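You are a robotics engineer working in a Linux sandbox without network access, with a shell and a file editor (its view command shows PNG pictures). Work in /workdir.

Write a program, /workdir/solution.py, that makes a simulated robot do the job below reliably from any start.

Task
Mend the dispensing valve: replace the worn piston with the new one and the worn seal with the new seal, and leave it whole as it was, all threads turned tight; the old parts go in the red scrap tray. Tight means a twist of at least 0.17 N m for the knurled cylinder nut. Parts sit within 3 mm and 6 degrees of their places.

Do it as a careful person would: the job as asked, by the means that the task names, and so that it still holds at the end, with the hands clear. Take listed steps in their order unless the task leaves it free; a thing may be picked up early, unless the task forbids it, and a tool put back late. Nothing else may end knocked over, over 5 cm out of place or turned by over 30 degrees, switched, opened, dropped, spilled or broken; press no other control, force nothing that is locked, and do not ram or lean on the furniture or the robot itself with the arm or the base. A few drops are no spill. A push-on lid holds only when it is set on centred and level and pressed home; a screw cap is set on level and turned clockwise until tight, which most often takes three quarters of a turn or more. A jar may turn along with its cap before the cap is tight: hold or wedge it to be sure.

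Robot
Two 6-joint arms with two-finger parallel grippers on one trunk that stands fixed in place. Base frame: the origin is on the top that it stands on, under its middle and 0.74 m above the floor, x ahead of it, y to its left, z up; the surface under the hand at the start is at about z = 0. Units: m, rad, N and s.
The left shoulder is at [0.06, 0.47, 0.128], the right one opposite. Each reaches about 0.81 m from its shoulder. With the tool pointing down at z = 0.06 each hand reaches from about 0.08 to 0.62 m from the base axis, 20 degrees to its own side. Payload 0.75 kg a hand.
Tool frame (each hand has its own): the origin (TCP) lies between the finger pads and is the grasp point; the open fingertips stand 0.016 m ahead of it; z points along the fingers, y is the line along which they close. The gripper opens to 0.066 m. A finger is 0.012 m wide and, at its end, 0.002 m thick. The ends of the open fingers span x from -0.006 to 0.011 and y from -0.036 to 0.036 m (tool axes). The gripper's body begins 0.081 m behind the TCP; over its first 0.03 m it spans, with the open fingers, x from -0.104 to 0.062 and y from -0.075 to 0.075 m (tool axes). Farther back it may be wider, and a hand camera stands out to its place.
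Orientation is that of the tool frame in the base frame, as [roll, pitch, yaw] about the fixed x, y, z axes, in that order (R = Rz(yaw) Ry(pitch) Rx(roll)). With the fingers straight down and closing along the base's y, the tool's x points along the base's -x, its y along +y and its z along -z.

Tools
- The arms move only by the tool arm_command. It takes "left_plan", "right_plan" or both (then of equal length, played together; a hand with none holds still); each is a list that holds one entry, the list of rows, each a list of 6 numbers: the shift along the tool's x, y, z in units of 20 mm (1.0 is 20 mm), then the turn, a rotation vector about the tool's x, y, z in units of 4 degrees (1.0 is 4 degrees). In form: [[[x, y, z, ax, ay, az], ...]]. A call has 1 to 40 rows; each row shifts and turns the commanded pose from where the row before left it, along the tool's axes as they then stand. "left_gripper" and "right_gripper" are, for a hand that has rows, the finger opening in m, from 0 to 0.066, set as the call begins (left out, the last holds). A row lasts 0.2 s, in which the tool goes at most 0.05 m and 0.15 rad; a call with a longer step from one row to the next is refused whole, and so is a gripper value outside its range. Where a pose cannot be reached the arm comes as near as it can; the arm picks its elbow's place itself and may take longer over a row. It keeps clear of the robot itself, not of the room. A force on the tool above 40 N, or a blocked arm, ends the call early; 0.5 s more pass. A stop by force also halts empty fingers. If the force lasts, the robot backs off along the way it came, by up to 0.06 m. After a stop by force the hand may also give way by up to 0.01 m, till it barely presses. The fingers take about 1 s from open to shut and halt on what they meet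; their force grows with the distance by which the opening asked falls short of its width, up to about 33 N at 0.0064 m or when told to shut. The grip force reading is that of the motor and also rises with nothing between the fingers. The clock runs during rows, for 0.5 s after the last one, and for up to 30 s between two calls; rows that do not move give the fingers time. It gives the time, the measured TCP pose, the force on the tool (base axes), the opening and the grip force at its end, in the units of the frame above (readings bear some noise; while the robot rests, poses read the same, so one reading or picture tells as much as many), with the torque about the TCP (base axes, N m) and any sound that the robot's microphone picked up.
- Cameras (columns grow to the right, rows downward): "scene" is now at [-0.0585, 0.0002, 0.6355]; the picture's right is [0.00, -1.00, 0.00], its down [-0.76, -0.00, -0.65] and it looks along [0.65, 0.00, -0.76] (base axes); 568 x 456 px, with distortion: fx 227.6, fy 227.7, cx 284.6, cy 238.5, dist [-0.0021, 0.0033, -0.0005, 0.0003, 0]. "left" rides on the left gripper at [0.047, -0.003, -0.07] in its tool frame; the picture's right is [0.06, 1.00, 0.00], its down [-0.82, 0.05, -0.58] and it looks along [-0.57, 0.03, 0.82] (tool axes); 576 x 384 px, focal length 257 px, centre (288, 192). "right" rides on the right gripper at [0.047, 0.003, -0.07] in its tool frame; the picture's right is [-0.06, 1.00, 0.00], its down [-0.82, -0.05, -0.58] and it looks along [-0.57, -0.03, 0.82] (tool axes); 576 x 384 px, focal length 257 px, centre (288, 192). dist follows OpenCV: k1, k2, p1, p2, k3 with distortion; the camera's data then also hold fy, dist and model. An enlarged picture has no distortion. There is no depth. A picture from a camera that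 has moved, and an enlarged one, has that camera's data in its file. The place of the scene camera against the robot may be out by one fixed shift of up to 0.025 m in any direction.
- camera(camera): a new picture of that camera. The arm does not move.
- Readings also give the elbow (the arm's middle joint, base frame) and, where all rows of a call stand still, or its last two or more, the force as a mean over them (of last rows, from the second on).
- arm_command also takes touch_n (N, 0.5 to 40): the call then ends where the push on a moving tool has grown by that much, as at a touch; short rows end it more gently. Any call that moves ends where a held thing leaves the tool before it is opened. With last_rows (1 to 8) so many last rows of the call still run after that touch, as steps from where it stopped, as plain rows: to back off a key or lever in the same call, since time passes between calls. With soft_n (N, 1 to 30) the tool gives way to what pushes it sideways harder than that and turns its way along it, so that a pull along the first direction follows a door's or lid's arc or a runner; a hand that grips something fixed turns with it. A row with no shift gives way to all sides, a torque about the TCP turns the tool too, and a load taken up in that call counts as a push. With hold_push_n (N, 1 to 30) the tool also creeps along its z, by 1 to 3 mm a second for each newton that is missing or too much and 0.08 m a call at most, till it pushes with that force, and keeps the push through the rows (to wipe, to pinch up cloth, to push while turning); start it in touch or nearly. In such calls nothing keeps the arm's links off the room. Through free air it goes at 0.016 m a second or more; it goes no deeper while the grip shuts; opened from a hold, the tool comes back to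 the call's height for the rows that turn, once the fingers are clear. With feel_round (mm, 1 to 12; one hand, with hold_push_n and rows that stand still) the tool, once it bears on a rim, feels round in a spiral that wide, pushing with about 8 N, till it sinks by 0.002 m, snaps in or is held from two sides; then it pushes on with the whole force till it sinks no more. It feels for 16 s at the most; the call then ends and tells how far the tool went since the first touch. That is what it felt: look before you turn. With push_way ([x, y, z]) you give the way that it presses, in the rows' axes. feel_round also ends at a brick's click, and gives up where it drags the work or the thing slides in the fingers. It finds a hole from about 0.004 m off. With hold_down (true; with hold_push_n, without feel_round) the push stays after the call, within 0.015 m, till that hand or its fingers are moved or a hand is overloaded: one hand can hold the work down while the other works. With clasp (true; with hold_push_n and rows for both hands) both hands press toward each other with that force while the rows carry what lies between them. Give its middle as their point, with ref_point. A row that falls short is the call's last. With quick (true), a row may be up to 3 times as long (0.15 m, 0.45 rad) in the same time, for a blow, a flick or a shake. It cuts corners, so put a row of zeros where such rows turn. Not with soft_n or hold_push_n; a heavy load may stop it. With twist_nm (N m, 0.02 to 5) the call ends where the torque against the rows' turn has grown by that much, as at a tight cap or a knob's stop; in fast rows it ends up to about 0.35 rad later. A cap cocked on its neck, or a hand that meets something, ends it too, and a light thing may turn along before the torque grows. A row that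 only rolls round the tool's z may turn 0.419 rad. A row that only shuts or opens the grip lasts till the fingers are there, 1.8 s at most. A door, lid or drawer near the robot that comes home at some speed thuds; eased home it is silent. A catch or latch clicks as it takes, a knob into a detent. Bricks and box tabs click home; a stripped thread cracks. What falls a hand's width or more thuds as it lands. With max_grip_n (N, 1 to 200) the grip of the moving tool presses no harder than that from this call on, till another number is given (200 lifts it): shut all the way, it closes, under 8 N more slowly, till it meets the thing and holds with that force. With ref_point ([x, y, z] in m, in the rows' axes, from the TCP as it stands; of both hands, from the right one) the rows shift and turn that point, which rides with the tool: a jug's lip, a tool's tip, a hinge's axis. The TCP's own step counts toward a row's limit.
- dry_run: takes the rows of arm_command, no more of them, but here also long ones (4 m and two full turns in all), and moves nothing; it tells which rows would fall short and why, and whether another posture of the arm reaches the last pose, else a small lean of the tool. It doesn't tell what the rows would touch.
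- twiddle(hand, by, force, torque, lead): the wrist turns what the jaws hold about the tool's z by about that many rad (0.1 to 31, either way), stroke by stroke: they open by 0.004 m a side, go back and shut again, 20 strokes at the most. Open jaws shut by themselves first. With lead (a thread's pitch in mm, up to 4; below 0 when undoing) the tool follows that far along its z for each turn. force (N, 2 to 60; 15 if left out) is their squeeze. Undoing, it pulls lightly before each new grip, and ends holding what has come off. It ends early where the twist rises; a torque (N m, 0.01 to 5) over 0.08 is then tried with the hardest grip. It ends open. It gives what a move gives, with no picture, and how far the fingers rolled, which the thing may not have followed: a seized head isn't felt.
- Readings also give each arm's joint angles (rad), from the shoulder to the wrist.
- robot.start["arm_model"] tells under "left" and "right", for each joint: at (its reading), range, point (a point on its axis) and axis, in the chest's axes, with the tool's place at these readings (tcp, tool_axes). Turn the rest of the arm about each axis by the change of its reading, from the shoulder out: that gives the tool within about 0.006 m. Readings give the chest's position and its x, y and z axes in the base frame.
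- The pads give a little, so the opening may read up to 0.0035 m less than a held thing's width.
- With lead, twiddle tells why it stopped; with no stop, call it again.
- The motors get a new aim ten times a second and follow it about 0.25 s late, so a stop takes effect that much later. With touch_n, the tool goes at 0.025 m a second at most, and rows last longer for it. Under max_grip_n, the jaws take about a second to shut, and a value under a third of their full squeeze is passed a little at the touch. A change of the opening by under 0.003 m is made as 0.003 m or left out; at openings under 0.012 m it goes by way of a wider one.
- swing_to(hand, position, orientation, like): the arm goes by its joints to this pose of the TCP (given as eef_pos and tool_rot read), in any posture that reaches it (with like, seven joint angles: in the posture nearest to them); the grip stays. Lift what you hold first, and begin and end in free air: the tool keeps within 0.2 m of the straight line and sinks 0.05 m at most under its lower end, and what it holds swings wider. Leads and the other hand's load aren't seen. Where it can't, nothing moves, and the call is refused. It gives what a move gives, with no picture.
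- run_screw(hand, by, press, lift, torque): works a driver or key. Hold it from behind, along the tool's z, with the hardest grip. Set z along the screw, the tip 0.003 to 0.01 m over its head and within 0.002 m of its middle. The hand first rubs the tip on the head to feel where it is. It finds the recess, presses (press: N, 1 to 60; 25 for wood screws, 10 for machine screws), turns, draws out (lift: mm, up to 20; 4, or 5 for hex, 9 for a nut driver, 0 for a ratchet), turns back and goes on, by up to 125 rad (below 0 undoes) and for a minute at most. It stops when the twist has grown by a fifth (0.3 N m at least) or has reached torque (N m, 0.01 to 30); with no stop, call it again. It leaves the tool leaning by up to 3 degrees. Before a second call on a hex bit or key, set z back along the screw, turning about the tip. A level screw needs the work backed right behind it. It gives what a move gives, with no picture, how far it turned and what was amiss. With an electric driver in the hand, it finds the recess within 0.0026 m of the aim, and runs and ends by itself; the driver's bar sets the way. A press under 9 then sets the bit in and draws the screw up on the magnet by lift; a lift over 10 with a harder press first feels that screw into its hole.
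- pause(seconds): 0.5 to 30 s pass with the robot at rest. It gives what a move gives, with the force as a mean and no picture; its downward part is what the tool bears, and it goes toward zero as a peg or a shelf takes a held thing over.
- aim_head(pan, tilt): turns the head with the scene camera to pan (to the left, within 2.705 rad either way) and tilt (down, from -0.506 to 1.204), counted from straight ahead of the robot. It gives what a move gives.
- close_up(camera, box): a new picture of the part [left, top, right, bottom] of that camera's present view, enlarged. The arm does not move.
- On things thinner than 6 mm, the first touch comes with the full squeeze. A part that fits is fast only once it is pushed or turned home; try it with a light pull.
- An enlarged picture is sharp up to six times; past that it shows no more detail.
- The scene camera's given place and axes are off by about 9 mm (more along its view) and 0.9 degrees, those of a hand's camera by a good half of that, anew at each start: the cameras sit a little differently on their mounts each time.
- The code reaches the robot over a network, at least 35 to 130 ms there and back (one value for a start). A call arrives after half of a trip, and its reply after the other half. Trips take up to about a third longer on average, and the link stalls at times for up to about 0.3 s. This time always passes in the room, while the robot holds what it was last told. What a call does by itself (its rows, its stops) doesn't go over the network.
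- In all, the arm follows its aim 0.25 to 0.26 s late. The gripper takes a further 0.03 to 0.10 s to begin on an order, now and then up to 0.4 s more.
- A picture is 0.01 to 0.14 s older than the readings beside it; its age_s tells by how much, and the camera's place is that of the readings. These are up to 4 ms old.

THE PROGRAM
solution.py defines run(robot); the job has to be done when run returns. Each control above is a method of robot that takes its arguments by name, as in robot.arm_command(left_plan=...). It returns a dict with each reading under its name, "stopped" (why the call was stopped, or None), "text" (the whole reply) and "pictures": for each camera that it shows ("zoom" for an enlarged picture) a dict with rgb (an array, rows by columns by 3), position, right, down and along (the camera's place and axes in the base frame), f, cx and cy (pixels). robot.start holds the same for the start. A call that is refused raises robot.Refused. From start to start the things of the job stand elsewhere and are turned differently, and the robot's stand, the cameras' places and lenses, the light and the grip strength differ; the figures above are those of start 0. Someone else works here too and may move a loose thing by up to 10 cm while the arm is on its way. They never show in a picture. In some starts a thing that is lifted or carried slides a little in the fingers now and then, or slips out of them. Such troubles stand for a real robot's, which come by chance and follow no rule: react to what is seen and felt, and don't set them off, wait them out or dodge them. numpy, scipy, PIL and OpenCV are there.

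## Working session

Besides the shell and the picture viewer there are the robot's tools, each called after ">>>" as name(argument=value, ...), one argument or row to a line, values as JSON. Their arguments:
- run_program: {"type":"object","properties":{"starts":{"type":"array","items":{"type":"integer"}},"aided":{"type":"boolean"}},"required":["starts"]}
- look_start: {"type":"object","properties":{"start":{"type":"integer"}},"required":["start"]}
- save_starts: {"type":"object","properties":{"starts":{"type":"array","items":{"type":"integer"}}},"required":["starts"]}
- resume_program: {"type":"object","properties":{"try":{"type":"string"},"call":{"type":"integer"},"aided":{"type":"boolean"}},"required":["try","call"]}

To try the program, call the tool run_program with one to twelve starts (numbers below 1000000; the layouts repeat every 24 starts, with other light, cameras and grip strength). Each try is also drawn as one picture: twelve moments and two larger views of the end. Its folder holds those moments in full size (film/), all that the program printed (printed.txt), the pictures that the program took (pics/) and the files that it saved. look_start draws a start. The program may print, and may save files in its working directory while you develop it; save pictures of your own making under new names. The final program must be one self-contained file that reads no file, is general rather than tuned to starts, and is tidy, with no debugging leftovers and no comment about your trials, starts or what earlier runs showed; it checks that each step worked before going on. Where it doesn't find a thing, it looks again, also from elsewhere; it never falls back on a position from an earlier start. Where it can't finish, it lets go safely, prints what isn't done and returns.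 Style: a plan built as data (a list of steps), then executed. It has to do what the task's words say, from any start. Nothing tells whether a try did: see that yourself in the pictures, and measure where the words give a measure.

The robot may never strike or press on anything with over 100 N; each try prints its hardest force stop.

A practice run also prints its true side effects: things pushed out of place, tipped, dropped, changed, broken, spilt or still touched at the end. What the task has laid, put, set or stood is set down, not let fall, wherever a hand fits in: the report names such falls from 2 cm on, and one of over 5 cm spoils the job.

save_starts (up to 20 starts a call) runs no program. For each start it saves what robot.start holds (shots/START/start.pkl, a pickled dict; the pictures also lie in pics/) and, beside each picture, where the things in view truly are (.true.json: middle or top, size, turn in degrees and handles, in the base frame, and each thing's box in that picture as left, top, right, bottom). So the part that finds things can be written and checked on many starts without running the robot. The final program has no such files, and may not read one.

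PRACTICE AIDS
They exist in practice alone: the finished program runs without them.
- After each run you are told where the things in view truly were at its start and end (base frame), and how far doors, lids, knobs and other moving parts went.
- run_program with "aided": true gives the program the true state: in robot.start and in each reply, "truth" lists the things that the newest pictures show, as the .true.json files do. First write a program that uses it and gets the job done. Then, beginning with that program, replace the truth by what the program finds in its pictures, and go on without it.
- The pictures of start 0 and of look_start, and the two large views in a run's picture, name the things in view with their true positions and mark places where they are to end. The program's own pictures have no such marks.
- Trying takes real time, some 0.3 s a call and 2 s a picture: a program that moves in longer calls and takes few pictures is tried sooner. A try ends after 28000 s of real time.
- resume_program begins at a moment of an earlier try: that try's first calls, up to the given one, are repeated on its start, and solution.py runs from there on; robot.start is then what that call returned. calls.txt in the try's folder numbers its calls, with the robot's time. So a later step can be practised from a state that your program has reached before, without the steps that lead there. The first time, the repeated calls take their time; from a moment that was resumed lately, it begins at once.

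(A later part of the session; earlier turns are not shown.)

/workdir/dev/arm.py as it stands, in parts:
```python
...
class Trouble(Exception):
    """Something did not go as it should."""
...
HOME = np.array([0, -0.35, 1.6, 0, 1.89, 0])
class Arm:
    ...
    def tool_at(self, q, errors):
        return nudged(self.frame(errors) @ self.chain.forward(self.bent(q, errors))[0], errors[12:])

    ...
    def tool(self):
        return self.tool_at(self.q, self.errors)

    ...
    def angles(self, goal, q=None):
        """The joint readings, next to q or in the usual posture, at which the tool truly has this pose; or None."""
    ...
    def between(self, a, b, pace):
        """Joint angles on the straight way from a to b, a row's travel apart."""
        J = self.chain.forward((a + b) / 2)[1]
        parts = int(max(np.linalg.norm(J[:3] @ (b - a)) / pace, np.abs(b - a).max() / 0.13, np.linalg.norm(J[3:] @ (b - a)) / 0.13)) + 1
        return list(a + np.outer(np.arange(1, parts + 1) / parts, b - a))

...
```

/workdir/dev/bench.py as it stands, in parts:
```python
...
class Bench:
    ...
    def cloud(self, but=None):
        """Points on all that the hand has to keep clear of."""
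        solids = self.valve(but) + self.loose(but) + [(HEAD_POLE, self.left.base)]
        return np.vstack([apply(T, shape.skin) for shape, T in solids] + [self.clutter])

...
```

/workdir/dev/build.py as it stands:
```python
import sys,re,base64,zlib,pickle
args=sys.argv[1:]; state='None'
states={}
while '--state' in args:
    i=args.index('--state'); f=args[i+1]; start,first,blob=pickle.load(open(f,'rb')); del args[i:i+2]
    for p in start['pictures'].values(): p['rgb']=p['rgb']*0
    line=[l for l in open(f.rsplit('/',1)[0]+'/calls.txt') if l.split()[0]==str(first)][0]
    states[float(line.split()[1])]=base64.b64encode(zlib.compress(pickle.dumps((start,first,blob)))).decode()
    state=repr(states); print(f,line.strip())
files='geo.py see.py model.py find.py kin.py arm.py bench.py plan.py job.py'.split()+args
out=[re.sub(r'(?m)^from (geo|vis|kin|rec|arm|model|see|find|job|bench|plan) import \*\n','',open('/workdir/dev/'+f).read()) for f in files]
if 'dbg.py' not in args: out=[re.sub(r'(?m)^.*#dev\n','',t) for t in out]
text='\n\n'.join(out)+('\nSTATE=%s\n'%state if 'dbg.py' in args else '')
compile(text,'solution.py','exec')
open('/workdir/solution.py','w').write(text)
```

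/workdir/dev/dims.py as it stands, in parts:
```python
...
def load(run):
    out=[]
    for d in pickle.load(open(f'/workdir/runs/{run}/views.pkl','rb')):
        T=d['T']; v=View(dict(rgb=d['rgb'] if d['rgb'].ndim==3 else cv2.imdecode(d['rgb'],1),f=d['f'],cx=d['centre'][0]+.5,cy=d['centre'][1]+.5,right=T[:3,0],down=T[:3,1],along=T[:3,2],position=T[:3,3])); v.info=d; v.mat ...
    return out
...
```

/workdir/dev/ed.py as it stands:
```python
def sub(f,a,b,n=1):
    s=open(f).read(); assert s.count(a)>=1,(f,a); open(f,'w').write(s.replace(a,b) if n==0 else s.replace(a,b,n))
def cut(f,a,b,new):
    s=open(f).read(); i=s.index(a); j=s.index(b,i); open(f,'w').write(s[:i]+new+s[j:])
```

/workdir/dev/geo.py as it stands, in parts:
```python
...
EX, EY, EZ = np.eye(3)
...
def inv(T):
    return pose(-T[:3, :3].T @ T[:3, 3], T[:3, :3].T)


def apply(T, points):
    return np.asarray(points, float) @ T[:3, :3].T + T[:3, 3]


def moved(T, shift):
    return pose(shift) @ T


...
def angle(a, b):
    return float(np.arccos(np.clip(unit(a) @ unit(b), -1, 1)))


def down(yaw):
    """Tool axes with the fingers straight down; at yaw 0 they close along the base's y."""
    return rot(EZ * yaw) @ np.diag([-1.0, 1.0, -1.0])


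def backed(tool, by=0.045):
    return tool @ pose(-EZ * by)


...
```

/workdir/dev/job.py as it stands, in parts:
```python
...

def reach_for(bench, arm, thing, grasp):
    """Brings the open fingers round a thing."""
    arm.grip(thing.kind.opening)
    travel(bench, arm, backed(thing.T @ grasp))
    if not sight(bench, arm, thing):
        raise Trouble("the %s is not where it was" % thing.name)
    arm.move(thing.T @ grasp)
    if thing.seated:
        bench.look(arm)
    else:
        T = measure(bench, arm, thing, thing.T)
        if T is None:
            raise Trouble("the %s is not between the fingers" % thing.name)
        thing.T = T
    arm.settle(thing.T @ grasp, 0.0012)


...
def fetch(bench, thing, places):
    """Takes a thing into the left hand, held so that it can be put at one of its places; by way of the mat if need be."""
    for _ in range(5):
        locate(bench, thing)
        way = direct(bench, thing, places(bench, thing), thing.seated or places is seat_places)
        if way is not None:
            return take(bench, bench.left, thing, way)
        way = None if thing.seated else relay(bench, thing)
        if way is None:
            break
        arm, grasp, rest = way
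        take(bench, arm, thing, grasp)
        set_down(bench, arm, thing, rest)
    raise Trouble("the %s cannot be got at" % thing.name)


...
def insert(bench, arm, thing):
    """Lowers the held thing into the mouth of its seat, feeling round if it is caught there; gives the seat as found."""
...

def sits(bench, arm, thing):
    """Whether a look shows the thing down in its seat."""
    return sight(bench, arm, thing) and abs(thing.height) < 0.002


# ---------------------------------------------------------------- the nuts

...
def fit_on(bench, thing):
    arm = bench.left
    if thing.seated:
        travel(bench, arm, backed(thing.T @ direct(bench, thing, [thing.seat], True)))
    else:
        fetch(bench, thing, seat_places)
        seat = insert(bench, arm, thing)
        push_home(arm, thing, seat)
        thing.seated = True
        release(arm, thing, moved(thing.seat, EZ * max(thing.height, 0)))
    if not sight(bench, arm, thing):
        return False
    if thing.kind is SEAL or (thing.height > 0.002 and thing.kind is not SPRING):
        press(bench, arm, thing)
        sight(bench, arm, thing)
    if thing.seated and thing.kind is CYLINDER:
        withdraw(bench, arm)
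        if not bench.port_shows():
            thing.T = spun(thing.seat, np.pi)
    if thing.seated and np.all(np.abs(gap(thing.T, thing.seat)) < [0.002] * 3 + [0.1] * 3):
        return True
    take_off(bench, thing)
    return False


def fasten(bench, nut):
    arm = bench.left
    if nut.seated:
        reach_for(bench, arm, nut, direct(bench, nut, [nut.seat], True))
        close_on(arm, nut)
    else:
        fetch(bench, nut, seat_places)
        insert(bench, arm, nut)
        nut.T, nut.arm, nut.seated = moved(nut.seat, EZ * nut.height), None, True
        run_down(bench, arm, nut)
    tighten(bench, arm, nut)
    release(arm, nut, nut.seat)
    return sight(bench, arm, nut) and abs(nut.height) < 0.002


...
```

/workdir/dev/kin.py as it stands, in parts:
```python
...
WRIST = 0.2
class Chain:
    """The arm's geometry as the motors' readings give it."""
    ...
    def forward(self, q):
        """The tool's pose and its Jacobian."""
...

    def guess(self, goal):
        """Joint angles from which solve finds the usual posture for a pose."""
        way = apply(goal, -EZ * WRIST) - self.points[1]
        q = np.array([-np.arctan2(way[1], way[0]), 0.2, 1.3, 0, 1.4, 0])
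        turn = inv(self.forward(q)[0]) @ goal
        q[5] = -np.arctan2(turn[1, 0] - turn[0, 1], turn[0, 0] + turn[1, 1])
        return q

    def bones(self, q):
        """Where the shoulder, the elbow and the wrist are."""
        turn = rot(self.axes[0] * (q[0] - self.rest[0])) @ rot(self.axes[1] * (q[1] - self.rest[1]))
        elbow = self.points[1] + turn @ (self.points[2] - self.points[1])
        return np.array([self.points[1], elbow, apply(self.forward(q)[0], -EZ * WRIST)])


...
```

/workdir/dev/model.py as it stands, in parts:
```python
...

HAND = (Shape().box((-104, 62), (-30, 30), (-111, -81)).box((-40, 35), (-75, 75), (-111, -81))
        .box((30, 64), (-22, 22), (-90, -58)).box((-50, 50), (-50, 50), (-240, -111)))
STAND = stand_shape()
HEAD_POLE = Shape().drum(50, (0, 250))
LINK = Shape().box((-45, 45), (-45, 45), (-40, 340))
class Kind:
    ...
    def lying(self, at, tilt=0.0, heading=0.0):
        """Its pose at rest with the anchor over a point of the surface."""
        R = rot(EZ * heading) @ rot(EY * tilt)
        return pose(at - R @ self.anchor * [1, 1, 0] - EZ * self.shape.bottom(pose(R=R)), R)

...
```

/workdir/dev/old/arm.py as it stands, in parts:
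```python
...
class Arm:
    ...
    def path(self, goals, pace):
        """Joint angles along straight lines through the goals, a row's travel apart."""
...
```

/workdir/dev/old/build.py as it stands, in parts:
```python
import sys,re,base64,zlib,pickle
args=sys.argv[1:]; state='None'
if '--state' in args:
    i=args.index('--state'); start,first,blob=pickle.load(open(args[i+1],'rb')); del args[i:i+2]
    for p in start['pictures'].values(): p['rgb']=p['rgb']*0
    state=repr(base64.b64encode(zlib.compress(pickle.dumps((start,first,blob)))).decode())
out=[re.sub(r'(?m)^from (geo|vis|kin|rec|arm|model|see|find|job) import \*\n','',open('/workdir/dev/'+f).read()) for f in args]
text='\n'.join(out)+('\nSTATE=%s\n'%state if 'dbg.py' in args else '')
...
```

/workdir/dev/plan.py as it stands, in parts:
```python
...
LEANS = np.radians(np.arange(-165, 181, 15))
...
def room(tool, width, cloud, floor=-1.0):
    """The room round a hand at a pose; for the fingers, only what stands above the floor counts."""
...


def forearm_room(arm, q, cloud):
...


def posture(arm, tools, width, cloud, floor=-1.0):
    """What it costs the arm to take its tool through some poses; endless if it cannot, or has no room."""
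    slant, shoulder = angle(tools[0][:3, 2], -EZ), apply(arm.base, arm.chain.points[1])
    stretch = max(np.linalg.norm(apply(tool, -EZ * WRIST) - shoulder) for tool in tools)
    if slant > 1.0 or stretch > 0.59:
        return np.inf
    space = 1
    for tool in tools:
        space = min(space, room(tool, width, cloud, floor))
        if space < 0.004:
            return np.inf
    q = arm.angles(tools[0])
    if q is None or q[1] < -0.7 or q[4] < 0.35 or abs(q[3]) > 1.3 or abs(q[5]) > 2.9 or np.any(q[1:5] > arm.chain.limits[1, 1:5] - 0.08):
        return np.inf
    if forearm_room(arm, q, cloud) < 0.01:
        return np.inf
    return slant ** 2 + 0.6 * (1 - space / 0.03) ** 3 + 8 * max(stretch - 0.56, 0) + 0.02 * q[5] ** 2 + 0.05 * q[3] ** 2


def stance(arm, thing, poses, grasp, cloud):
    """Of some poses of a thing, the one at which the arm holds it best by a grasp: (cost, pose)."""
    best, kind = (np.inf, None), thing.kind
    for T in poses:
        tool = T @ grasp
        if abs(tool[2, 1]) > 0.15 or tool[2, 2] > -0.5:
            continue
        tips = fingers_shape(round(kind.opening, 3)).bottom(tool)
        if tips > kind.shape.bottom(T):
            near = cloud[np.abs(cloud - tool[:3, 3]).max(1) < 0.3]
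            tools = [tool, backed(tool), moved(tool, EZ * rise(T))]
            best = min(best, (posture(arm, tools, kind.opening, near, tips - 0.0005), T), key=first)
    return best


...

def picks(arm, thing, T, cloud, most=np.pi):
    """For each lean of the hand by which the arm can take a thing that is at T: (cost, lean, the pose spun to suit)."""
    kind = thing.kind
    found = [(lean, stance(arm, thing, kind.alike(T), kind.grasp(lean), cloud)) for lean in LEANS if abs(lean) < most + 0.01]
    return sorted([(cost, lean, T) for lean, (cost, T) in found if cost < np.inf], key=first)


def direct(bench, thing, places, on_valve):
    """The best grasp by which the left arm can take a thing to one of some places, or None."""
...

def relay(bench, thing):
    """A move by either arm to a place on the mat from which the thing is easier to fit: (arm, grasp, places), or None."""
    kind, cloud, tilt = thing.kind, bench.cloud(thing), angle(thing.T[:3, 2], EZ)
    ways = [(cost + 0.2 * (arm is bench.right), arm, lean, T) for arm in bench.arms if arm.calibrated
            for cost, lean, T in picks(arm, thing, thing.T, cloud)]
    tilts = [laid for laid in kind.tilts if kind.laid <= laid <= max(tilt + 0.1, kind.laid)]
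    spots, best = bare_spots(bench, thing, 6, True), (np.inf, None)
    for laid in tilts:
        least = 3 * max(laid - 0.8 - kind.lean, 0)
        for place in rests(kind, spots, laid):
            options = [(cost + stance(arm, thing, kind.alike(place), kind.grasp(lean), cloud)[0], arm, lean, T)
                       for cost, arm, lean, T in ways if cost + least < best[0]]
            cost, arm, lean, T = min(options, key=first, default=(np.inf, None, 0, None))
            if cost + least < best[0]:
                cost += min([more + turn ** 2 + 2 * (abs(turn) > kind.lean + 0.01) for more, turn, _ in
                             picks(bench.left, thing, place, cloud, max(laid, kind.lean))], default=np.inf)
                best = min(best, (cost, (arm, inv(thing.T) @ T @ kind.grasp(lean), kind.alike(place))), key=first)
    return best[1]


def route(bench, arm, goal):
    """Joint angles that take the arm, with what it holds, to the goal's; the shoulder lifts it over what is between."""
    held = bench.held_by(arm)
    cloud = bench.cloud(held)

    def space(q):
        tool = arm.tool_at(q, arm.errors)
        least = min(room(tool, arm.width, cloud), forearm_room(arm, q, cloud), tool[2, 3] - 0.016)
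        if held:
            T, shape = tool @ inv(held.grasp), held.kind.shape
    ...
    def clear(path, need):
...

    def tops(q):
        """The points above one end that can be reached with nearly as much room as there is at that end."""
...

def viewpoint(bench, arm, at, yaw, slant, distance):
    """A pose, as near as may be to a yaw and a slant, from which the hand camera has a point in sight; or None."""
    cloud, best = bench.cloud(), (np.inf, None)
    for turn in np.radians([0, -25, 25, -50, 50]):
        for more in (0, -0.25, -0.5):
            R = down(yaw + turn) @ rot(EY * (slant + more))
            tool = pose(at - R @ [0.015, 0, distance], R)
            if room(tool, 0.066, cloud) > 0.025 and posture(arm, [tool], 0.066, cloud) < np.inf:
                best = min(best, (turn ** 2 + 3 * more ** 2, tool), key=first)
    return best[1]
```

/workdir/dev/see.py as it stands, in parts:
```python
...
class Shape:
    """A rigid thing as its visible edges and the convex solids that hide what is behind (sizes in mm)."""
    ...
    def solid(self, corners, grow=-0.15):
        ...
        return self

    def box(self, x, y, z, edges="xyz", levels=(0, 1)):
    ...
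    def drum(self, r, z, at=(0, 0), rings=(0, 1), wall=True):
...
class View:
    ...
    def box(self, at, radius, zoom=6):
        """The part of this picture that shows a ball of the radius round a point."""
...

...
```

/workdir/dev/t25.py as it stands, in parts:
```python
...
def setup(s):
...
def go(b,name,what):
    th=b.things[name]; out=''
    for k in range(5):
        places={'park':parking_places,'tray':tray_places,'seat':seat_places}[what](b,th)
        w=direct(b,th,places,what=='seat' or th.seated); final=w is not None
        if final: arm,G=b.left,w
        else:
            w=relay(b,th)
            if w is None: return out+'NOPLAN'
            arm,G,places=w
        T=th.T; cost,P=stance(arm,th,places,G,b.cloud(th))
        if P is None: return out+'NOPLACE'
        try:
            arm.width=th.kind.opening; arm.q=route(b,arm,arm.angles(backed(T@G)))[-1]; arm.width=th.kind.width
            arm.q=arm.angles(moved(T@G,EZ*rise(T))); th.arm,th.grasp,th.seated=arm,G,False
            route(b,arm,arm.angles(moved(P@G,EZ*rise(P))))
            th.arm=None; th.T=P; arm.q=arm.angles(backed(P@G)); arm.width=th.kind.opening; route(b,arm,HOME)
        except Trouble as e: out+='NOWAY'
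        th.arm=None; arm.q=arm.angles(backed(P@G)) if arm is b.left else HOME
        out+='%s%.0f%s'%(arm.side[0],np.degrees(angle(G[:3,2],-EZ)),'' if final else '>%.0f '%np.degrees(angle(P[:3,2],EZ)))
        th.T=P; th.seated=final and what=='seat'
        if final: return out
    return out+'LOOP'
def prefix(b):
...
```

View /workdir/pics/a.png

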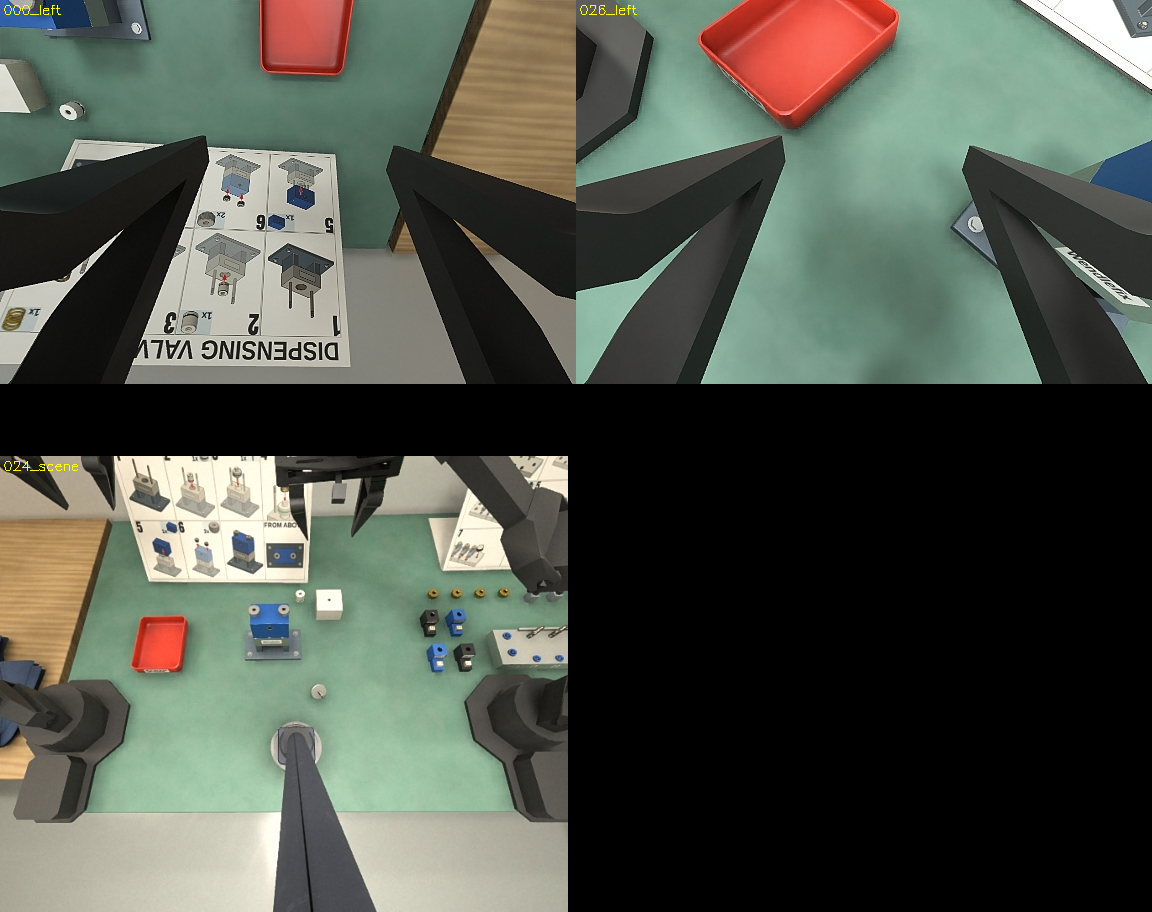

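```bash
cd /workdir/dev; python3 - <<'E'
from ed import *
sub('model.py','HEAD_POLE = Shape().drum(50, (0, 250))','''MAST = Shape().drum(58, (0, 15)).solid([(r * np.cos(t) - z / 4, r * np.sin(t), z) for z, r in ((0, 45), (320, 38))
                                        for t in np.arange(12) * np.pi / 6])''')
sub('model.py','Shape().box((-104, 62), (-30, 30), (-111, -81))','Shape().box((-104, 62), (-18, 18), (-111, -81))')
sub('bench.py','HEAD_POLE','MAST')
cut('plan.py','    q = arm.angles(tools[0])\n','def stance(','''    q = arm.angles(tools[0])
    if q is None or not all(handy(arm, arm.angles(tool, q)) for tool in tools) or forearm_room(arm, q, cloud) < 0.01:
        return np.inf
    return slant ** 2 + 0.6 * (1 - space / 0.03) ** 3 + 8 * max(stretch - 0.56, 0) + 0.02 * q[5] ** 2 + 0.05 * q[3] ** 2


''')
sub('plan.py','def posture(','''def handy(arm, q):
    """Whether there are such joint angles, well within the joints' ranges and away from a stretched wrist."""
    return q is not None and np.all(q > [-3, -0.7, 0, -1.35, 0.3, -2.9]) and np.all(q < [3, 1.16, 3, 1.35, 2.14, 2.9])


def posture(''')
E
sed -i 's/def handy(arm, q)/def handy(q)/; s/handy(arm, arm.angles/handy(arm.angles/' plan.py; sed -n 1,60p plan.py | grep -n -A3 handy;  (python3 t25.py 11 2 0 9 > /tmp/a.txt 2>&1 &  python3 t25.py 23 13 20 6 > /tmp/b.txt 2>&1; wait); cat /tmp/a.txt /tmp/b.txt
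```

```text
27:def handy(q):
28-    """Whether there are such joint angles, well within the joints' ranges and away from a stretched wrist."""
29-    return q is not None and np.all(q > [-3, -0.7, 0, -1.35, 0.3, -2.9]) and np.all(q < [3, 1.16, 3, 1.35, 2.14, 2.9])
30-
--
44:    if q is None or not all(handy(arm.angles(tool, q)) for tool in tools) or forearm_room(arm, q, cloud) < 0.01:
45-        return np.inf
46-    return slant ** 2 + 0.6 * (1 - space / 0.03) ** 3 + 8 * max(stretch - 0.56, 0) + 0.02 * q[5] ** 2 + 0.05 * q[3] ** 2
47-
start 11 head -0.7 l15>0 l0: NOWAYl135>90 l45 | l150>136 l105>66 NOWAYl30 | NOWAYl105>66 l30 | l120>90 l45 | NOWAYl120>90 l45 | NOPLAN | t 57
start 2 head 0.9 l0: l120>90 l45 | NOWAYl105>66 l30 | l105>66 l30 | l120>90 l45 | l120>90 l45 | l120>90 l45 | t 49
start 0 head -3.0 l0: Traceback (most recent call last):
  File "/workdir/dev/t25.py", line 57, in <module>
    print(go(b,'new piston','seat'),end=' | ')
          ~~^^^^^^^^^^^^^^^^^^^^^^^
  File "/workdir/dev/t25.py", line 41, in go
    th.arm=None; th.T=P; arm.q=arm.angles(backed(P@G)); arm.width=th.kind.opening; route(b,arm,HOME)
                                                                                   ~~~~~^^^^^^^^^^^^
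  File "/workdir/dev/plan.py", line 174, in route
    for _, up, a, back, b in sorted([(up + back, up, a, back, b) for up, a in tops(arm.q) for back, b in ends], key=first):
                                                                              ~~~~^^^^^^^
  File "/workdir/dev/plan.py", line 164, in tops
    need, below = min(space(q) / 2, 0.008), q
                      ~~~~~^^^
  File "/workdir/dev/plan.py", line 152, in space
    tool = arm.tool_at(q, arm.errors)
  File "/workdir/dev/arm.py", line 56, in tool_at
    return nudged(self.frame(errors) @ self.chain.forward(self.bent(q, errors))[0], errors[12:])
                                                          ~~~~~~~~~^^^^^^^^^^^
  File "/workdir/dev/arm.py", line 47, in bent
    T, J = self.chain.forward(q)
           ~~~~~~~~~~~~~~~~~~^^^
  File "/workdir/dev/kin.py", line 23, in forward
    for axis, point, turn in zip(self.axes, self.points, q - self.rest):
                                                         ~~^~~~~~~~~~~
TypeError: unsupported operand type(s) for -: 'NoneType' and 'float'
start 23 head -0.7 l0: r105>66 l30 | NOWAYl105>66 l45 | NOWAYl105>66 l45 | NOWAYl105>66 l45 | r105>66 l30 | r120>90 l75>66 l30 | t 101
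start 13 head -2.1 l15>0 l0: r120>90 l45 | r105>66 l30 | l105>66 l45 | l105>66 l45 | l105>66 l45 | Traceback (most recent call last):
  File "/workdir/dev/t25.py", line 57, in <module>
    print(go(b,'new piston','seat'),end=' | ')
          ~~^^^^^^^^^^^^^^^^^^^^^^^
  File "/workdir/dev/t25.py", line 38, in go
    arm.width=th.kind.opening; arm.q=route(b,arm,arm.angles(backed(T@G)))[-1]; arm.width=th.kind.width
                                     ~~~~~^^^^^^^^^^^^^^^^^^^^^^^^^^^^^^^
  File "/workdir/dev/plan.py", line 173, in route
    ends = list(tops(goal))
  File "/workdir/dev/plan.py", line 164, in tops
    need, below = min(space(q) / 2, 0.008), q
                      ~~~~~^^^
  File "/workdir/dev/plan.py", line 152, in space
    tool = arm.tool_at(q, arm.errors)
  File "/workdir/dev/arm.py", line 56, in tool_at
    return nudged(self.frame(errors) @ self.chain.forward(self.bent(q, errors))[0], errors[12:])
                                                          ~~~~~~~~~^^^^^^^^^^^
  File "/workdir/dev/arm.py", line 47, in bent
    T, J = self.chain.forward(q)
           ~~~~~~~~~~~~~~~~~~^^^
  File "/workdir/dev/kin.py", line 23, in forward
    for axis, point, turn in zip(self.axes, self.points, q - self.rest):
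                                                         ~~^~~~~~~~~~~
TypeError: unsupported operand type(s) for -: 'NoneType' and 'float'
```

```bash
cd /workdir/dev; cat > /tmp/k.py <<'E'
import pickle,sys; sys.path.insert(0,'/workdir/dev')
from kin import *
np.set_printoptions(precision=4,suppress=True)
s=pickle.load(open('/workdir/shots/11/start.pkl','rb'))
for side in ('left','right'):
    c=Chain(s,side); T,J=c.forward(np.array([0.3,0.2,1.2,0,0,0])); print((T[:3,:3].T@J[3:,3:]).T)
    print(apply(inv(c.tool),c.points[3:]))
    rng=np.random.default_rng(0); e=[]
    for _ in range(300):
        q=rng.uniform([-2,-.7,.4,-1.4,.3,-3],[2,1.2,2.6,1.4,2.15,3]); T=c.forward(q)[0]
        if (apply(T,-EZ*WRIST)-c.points[1])@[np.cos(q[0]),-np.sin(q[0]),0]>0.1: e.append(np.abs(c.guess(T)-q))
    print(np.max(e,0))
E
python3 - <<'E'
from ed import *
cut('kin.py','    def guess(self','    def bones(','''    def guess(self, goal):
        """Nearly the joint angles for a pose, with the elbow up and the wrist bent down."""
        way, upper, fore = apply(goal, -EZ * WRIST) - self.points[1], *np.diff(self.points[[1, 2, 4]], axis=0)
        a, b, c = np.linalg.norm([upper, fore, way], axis=1)
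        bend = np.arccos(np.clip((c * c - a * a - b * b) / (2 * a * b), -1, 1))
        lean = angle(way, EZ) - np.arctan2(b * np.sin(bend), a + b * np.cos(bend))
        lean -= np.arctan2(np.cross(EZ, upper) @ self.axes[1], upper[2])
        q = np.r_[-np.arctan2(way[1], way[0]), self.rest[1] + lean, self.rest[2] + bend - angle(upper, fore), 0, 0, 0]
        turn = inv(self.forward(q)[0]) @ goal
        q[3:] = -np.arctan2(-turn[1, 2], -turn[0, 2]), angle(turn[:3, 2], EZ), -np.arctan2(-turn[2, 1], turn[2, 0])
        return q

''')
E
python3 /tmp/k.py
```

```text
[[-0.0008  0.     -1.    ]
 [-0.0009  1.      0.    ]
 [-0.0008  0.     -1.    ]]
[[ 0.076   0.0562 -0.1673]
 [-0.0001  0.     -0.1997]
 [-0.      0.     -0.095 ]]
[0.002  0.0044 0.0088 3.1489 0.0034 3.1448]
[[ 0.0007  0.0001  1.    ]
 [ 0.0008  1.     -0.0001]
 [ 0.0008  0.      1.    ]]
[[ 0.042  -0.0778 -0.1531]
 [-0.0001 -0.0001 -0.1998]
 [-0.0001 -0.     -0.095 ]]
[1.3753 0.7177 0.0047 3.6478 1.0512 4.0669]
```

```bash
cd /workdir/dev; python3 - <<'E'
from ed import *
sub('kin.py','q = np.r_[-np.arctan2(way[1], way[0]), self.rest[1]','sense = np.sign(self.axes[0][2])\n        q = np.r_[sense * np.arctan2(way[1], way[0]), self.rest[1]')
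sub('kin.py','q[3:] = -np.arctan2(-turn[1, 2], -turn[0, 2]), angle(turn[:3, 2], EZ), -np.arctan2(-turn[2, 1], turn[2, 0])',
 'q[3:] = sense * np.arctan2(turn[1, 2], turn[0, 2]), angle(turn[:3, 2], EZ), sense * np.arctan2(turn[2, 1], -turn[2, 0])')
cut('plan.py','    ends = list(tops(goal))\n','def viewpoint(','''    ends = list(tops(goal))
    pairs = sorted([(up + back, up, a, back, b) for up, a in tops(arm.q) for back, b in ends], key=first)
    for detour in (0, 0.25, 0.5):
        for _, up, a, back, b in pairs:
            via = (a + b) / 2 + detour * (HOME - (a + b) / 2) * [1, 1, 1, 1, 1, 0]
            if clear(arm.between(a, via, 0.02) + arm.between(via, b, 0.02), 0.02):
                rising, sinking = arm.between(arm.q, a, 0.018) + [a], [b] + arm.between(b, goal, 0.018)
                return rising * bool(up) + arm.between(a, via, 0.04) + arm.between(via, b, 0.04) + sinking * bool(back)
    raise Trouble("the %s arm has no free way" % arm.side)


''')
E
sed -i 's/@\[np.cos(q\[0\]),-np.sin(q\[0\]),0\]/@[np.cos(q[0]),c.axes[0][2]*np.sin(q[0]),0]/' /tmp/k.py; python3 /tmp/k.py | grep -v '^ \[\|^\[\['; (python3 t25.py 11 2 0 9 > /tmp/a.txt 2>&1 &  python3 t25.py 23 13 20 6 > /tmp/b.txt 2>&1; wait); cat /tmp/a.txt /tmp/b.txt
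```

```text
[0.002  0.0044 0.0088 0.0118 0.0034 0.0124]
[0.0022 0.004  0.0081 0.0088 0.0035 0.0091]
start 11 head -0.7 l15>0 l0: r105>66 l30 | l150>136 l105>66 l30 | l105>66 l30 | l120>90 l45 | l120>90 l45 | NOPLAN | t 61
start 2 head 0.9 l0: l120>90 l45 | NOWAYl105>66 l30 | l105>66 l30 | l120>90 l45 | l120>90 l45 | l120>90 l45 | t 61
start 0 head -3.0 l0: r105>66 l30 | r120>90 l45 | r120>90 l45 | r105>66 l30 | r105>66 l30 | r105>66 l30 | t 71
start 9 head 0.3 l0: r180>136 l105>66 l45 | l150>136 l105>66 l45 | l150>136 l105>66 l45 | l90>66 l45 | r105>66 l45 | r120>90 l75>66 l30 | t 112
start 23 head -0.7 l0: r105>66 l30 | l105>66 l45 | l105>66 l45 | l105>66 l45 | r105>66 l30 | r120>90 l75>66 l30 | t 123
start 13 head -2.1 l15>0 l0: r105>66 l30 | r105>66 l30 | l105>66 l45 | l105>66 l45 | l105>66 l45 | r120>90 l45 | t 81
start 20 head -1.6 l0: l120>90 l45 | l120>90 l45 | l120>90 l45 | l120>90 l45 | l105>66 l30 | l105>66 l30 | t 59
start 6 head 2.1 l30>0 l0: l75>66 l30 | l75>66 l30 | l90>66 l30 | l90>66 l30 | l75>66 l30 | l75>66 l30 | t 144
```

```bash
cd /workdir/dev; cat > t27.py <<'E'
"""offline planner test: random positions. usage: t27.py START SEED N"""
from t25 import *
s,seed,N=map(int,sys.argv[1:]); b=setup(s); 
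for n in ('new seal','new piston'): b.things[n].T=None
b.things['new seal'].T=SEAL.lying(np.array([-.1,-.1,0])); p=prefix(b)
rng=np.random.default_rng(seed); th=b.things['new piston']; B=b.left.base
for i in range(N):
    while True:
        at=np.r_[rng.uniform([0.03,-.24],[.49,.22]),0]; p=apply(B,at)
        if np.linalg.norm(at)>0.125 and cKDTree(b.cloud(th)[:,:2]).query(p[:2])[0]>0.045: break
    tilt=rng.choice([0,0,136,136,90,66]); h=rng.uniform(0,6.28)
    th.T,th.seated=th.kind.lying(p,np.radians(tilt),h),False
    for a in b.arms: a.q=HOME
    t0=time.time(); r=go(b,'new piston','seat')
    print(at[:2]*1000,tilt,'%.1f'%h,r,'t%.0f'%(time.time()-t0),flush=True)
E
(timeout 560 python3 t27.py 4 1 40 > /tmp/a.txt 2>&1 &  timeout 560 python3 t27.py 8 2 40 > /tmp/b.txt 2>&1; wait); paste /tmp/a.txt /tmp/b.txt | expand -t 60
```

```text
[173. -45.] 0 2.6 l0 t2                                     [ 150. -103.] 136 0.6 l105>66 l45 t21
[ 283. -227.] 90 4.7 r75>66 l45 t14                         [ 116. -215.] 90 1.7 l45 t2
[278. -88.] 136 1.9 r120>90 l45 t7                          [116. -81.] 136 5.6 r105>66 l45 t12
[ 239. -178.] 90 2.5 l45 t1                                 [ 349. -191.] 136 0.7 r120>90 l75>66 l30 t28
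[ 124. -119.] 0 1.8 l15 t2                                  [343. 151.] 136 2.6 l135>90 l75>66 l30 t30
[ 279. -113.] 90 1.0 r90>66 l45 t9                          [427. -38.] 136 5.6 NOPLAN t0
[387.  42.] 90 0.2 l90>66 l30 t10                           [ 129. -194.] 136 4.4 r120>90 l75>66 l30 t34
[422.  33.] 66 1.6 l30 t1                                   [ 120. -161.] 0 1.1 l30 t2
[416.  -6.] 90 4.7 r75>66 l30 t16                           [ 308. -188.] 0 5.2 l45 t2
[ 118. -202.] 136 5.4 r105>66 l45 t10                       [ 474. -136.] 0 4.3 r30>66 l45 t8
[ 247. -114.] 66 4.1 r60>66 l45 t7                          [ 285. -221.] 90 5.8 r75>66 l30 t14
[ 160. -141.] 0 4.0 l15 t2                                  [ 391. -234.] 0 1.9 r30>66 l30 t8
[ 301. -229.] 136 5.8 r105>66 l45 t9                        [ 35. 141.] 136 0.4 l120>90 l75>66 l30 t32
[ 412. -211.] 90 5.2 r75>66 l30 t15                         [ 176. -217.] 0 2.4 l45 t2
[106. -67.] 90 4.3 l90>66 l30 t24                           [  33. -172.] 66 2.8 r60>66 l30 t9
[112. -58.] 0 0.0 l0 t2                                     [ 472. -213.] 0 1.3 r30>66 l45 t8
[151. -46.] 136 4.0 r105>66 l45 t12                         [  59. -155.] 0 4.2 l30 t2
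[205.  94.] 0 4.1 l0 t2                                     [ 395. -216.] 136 6.1 r105>66 l45 t11
[187.  10.] 66 6.3 l75>66 l30 t12                           [ 313. -200.] 0 3.9 l45 t2
[ 142. -122.] 0 0.5 l15 t2                                  [207. -35.] 0 5.1 l0 t2
[ 351. -181.] 0 2.6 l45 t2                                  [ 475. -220.] 136 3.5 r105>66 l45 t8
[236. -71.] 136 0.7 r120>90 l45 t6                          [ 358. -151.] 66 3.4 r60>66 l45 t9
[ 123. -109.] 0 2.0 l15 t2                                  [ 163. -191.] 136 5.7 r120>90 l75>66 l30 t24
[452.  77.] 0 3.1 l15 t2                                    [ 339. -146.] 0 1.6 l30 t2
[ 128. -179.] 66 4.9 r60>66 l45 t11                         [ 464. -127.] 136 2.3 r150>136 l105>66 l45 t15
[ 272. -171.] 136 6.1 r105>66 l45 t11                       [ 351. -200.] 136 3.0 r105>66 l45 t8
[ 215. -104.] 136 0.8 l105>66 l45 t15                       [ 141. -170.] 66 3.6 r60>66 l30 t7
[ 211. -133.] 66 5.3 r60>66 l45 t12                         [ 153. -121.] 136 2.7 l105>66 l45 t11
[209. 208.] 0 4.4 l0 t3                                     [166.  60.] 0 1.0 l0 t2
[270. -98.] 136 2.5 l105>66 l45 t21                         [369. 166.] 66 0.7 l90>66 l30 t5
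[ 463. -147.] 0 4.8 r30>66 l45 t7                           [ 120. -210.] 66 6.0 r60>66 l30 t7
[196.  55.] 66 2.4 l45 t1                                   [ 36. 123.] 90 4.6 NOPLAN t0
[205.  -8.] 0 3.1 l0 t2                                     [ 448. -116.] 0 1.5 r30>66 l45 t7
[421.  39.] 0 5.1 l0 t2                                     [160. -16.] 90 5.6 l75>66 l30 t28
[320. -73.] 66 0.2 r60>66 l30 t7                            [142. -25.] 136 1.2 l105>66 l45 t12
[236. -69.] 90 3.0 l75>66 l30 t20                           [ 248. -156.] 136 5.0 r105>66 l45 t7
[  89. -138.] 0 2.4 l15 t1                                  [ 313. -110.] 0 2.2 l30 t2
[394.  38.] 136 5.4 l135>90 l75>66 l30 t21                  [339.  97.] 66 1.7 l75>66 l30 t9
[ 146. -205.] 66 3.4 r60>66 l45 t7                          [ 35. 171.] 0 1.1 l0 t2
[386.   3.] 66 3.8 l75>66 l30 t6                            [143.  35.] 66 2.7 l45 t1
```

```bash
cd /workdir/dev; python3 - <<'E'
from ed import *
sub('plan.py','def stance(arm, thing, poses, grasp, cloud):\n    """Of some poses of a thing, the one at which the arm holds it best by a grasp: (cost, pose)."""',
 'def stance(arm, thing, poses, grasp, cloud, askew=0.15):\n    """Of some poses of a thing, the one at which the arm holds it best by a grasp, its fingers level: (cost, pose)."""')
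sub('plan.py','abs(tool[2, 1]) > 0.15 or','abs(tool[2, 1]) > askew or')
sub('plan.py','def picks(arm, thing, T, cloud, most=np.pi):','def picks(arm, thing, T, cloud, most=np.pi, askew=0.15):')
sub('plan.py','kind.grasp(lean), cloud)) for lean in LEANS','kind.grasp(lean), cloud, askew)) for lean in LEANS')
sub('plan.py','def relay(bench, thing):','def relay(bench, thing, askew=0.15):')
sub('plan.py','for cost, lean, T in picks(arm, thing, thing.T, cloud)]','for cost, lean, T in picks(arm, thing, thing.T, cloud, askew=askew)]')
sub('job.py','way = None if thing.seated else relay(bench, thing)','way = None if thing.seated else relay(bench, thing) or relay(bench, thing, 0.5)')
sub('t25.py','w=relay(b,th)','w=relay(b,th) or relay(b,th,0.5)')
cut('job.py','def sits(','# ---------------------------------------------------------------- the nuts','')
sub('job.py','def reach_for(','''def seated_grasp(bench, thing):
    grasp = direct(bench, thing, [thing.seat], True)
    if grasp is None:
        raise Trouble("the %s cannot be got at" % thing.name)
    return grasp


def reach_for(''')
sub('job.py','thing.T @ direct(bench, thing, [thing.seat], True)','thing.T @ seated_grasp(bench, thing)')
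sub('job.py','direct(bench, nut, [nut.seat], True))','seated_grasp(bench, nut))')
E
cat > stop.py <<'E'
TROUBLES=6
E
cat > /tmp/q.py <<'E'
import sys; sys.path.insert(0,'/workdir/dev')
from t25 import *
for s,at,tilt,h in ((8,(.427,-.038),136,5.6),(8,(.036,.123),90,4.6),(11,(.118,-.053),136,4.54),(2,(.038,.143),136,1.95)):
    b=setup(s); prefix(b); th=b.things['new piston']; th.T=th.kind.lying(apply(b.left.base,np.r_[at,0]),np.radians(tilt),h)
    for a in b.arms: a.q=HOME
    print(s,go(b,'new piston','seat'))
E
python3 /tmp/q.py; python3 build.py dbg.py stop.py
```

```text
8 r105>66 l45
8 l90>66 l45
11 l150>136 l105>66 l30
2 NOWAYl105>66 l30
```

```bash
cd /workdir/dev; cat > /tmp/q.py <<'E'
import sys; sys.path.insert(0,'/workdir/dev')
from t25 import *
np.set_printoptions(precision=2)
b=setup(2); prefix(b); th=b.things['new piston']; th.T=th.kind.lying(apply(b.left.base,np.r_[.038,.143,0]),np.radians(136),1.95)
for a in b.arms: a.q=HOME
arm,G,places=relay(b,th); T=th.T; cost,P=stance(arm,th,places,G,b.cloud(th)); c=b.cloud(th)
for tool in (backed(T@G),moved(T@G,EZ*.035),moved(P@G,EZ*.035),backed(P@G)):
    q=arm.angles(tool); print(apply(inv(arm.base),tool[:3,3]),q,[int(1000*min(room(arm.tool_at(q-[0,l,0,0,0,0],arm.errors),.047,c),forearm_room(arm,q-[0,l,0,0,0,0],c))) for l in (0, 0.05, 0.1, 0.16, 0.24, 0.34, 0.5)])
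E
python3 /tmp/q.py
```

```text
[0.03 0.17 0.06] [ 1.9  -0.22  2.51 -0.71  0.53  1.27] [30, 30, 30, 30, 30, 30, 30]
[0.04 0.15 0.06] [ 1.83 -0.15  2.46 -0.71  0.49  1.22] [30, 30, 30, 30, 30, 30, 30]
[-0.08  0.17  0.06] [ 2.16  0.46  1.66 -0.28  1.65 -0.39] [30, 30, 30, 30, 30, 30, 30]
[-0.1   0.15  0.06] [ 2.19  0.53  1.53 -0.27  1.71 -0.38] [30, 30, 30, 30, 30, 30, 30]
```

```bash
cd /workdir/dev; cat >> /tmp/q.py <<'E'
def tr(n,q):
    try: r=route(b,arm,q); print(n,len(r))
    except Trouble as e: print(n,'NOWAY')
    arm.q=q
arm.width=.047; tr('to pick',arm.angles(backed(T@G))); arm.width=.033; arm.q=arm.angles(moved(T@G,EZ*.035)); th.arm,th.grasp=arm,G
tr('carry',arm.angles(moved(P@G,EZ*.035))); th.arm=None; th.T=P; arm.q=arm.angles(backed(P@G)); arm.width=.047; tr('home',HOME)
c=b.cloud(); q0=arm.angles(backed(P@G))
for l in (0,.24,.5): print([int(1000*min(room(arm.tool_at(q,arm.errors),.047,c),forearm_room(arm,q,c))) for q in arm.between(q0-[0,l,0,0,0,0],HOME,0.04)])
E
python3 /tmp/q.py | tail -6
```

```text
to pick 19
carry 37
home NOWAY
[6, -19, -48, -39, -12, 26, 30, 30, 30, 30, 30, 30, 30, 30, 30, 30, 30, 30, 30, 30, 30]
[3, -13, -18, -18, 9, 30, 30, 30, 30, 30, 30, 30, 30, 30, 30, 30, 30, 30, 30, 30, 30]
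[21, 11, 8, 25, 30, 30, 30, 30, 30, 30, 30, 30, 30, 30, 30, 30, 30, 30, 30, 30]
```

```bash
cd /workdir/dev; python3 - <<'E'
from ed import *
cut('plan.py','    for detour in (0, 0.25, 0.5):','    raise Trouble("the %s arm has no free way"','''    for tuck in np.outer([0, 0.25, 0.5, 1], [0, 1, 1, 1, 1, 0]):
        for _, up, a, back, b in pairs:
            corners = [a, a + tuck * (HOME - a), b + tuck * (HOME - b), b] if tuck.any() else [a, b]
            legs = list(zip(corners, corners[1:]))
            if all(clear(arm.between(*leg, 0.02), 0.02) for leg in legs):
                rising, sinking = arm.between(arm.q, a, 0.018) + [a], [b] + arm.between(b, goal, 0.018)
                return rising * bool(up) + [q for leg in legs for q in arm.between(*leg, 0.04)] + sinking * bool(back)
''')
sub('plan.py','the shoulder lifts it over what is between."""','lifted over what is between, or tucked in."""')
E
python3 /tmp/q.py | tail -6 | head -3; python3 t25.py 11 23;  python3 build.py dbg.py stop.py
```

```text
to pick 18
carry 33
home 33
start 11 head -0.7 l15>0 l0: r105>66 l30 | l150>136 l105>66 l30 | l105>66 l30 | l120>90 l45 | l120>90 l45 | l150>136 l105>66 l30 | t 83
start 23 head -0.7 l0: r105>66 l30 | l105>66 l45 | l105>66 l45 | l105>66 l45 | r105>66 l30 | r120>90 l75>66 l30 | t 103
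```

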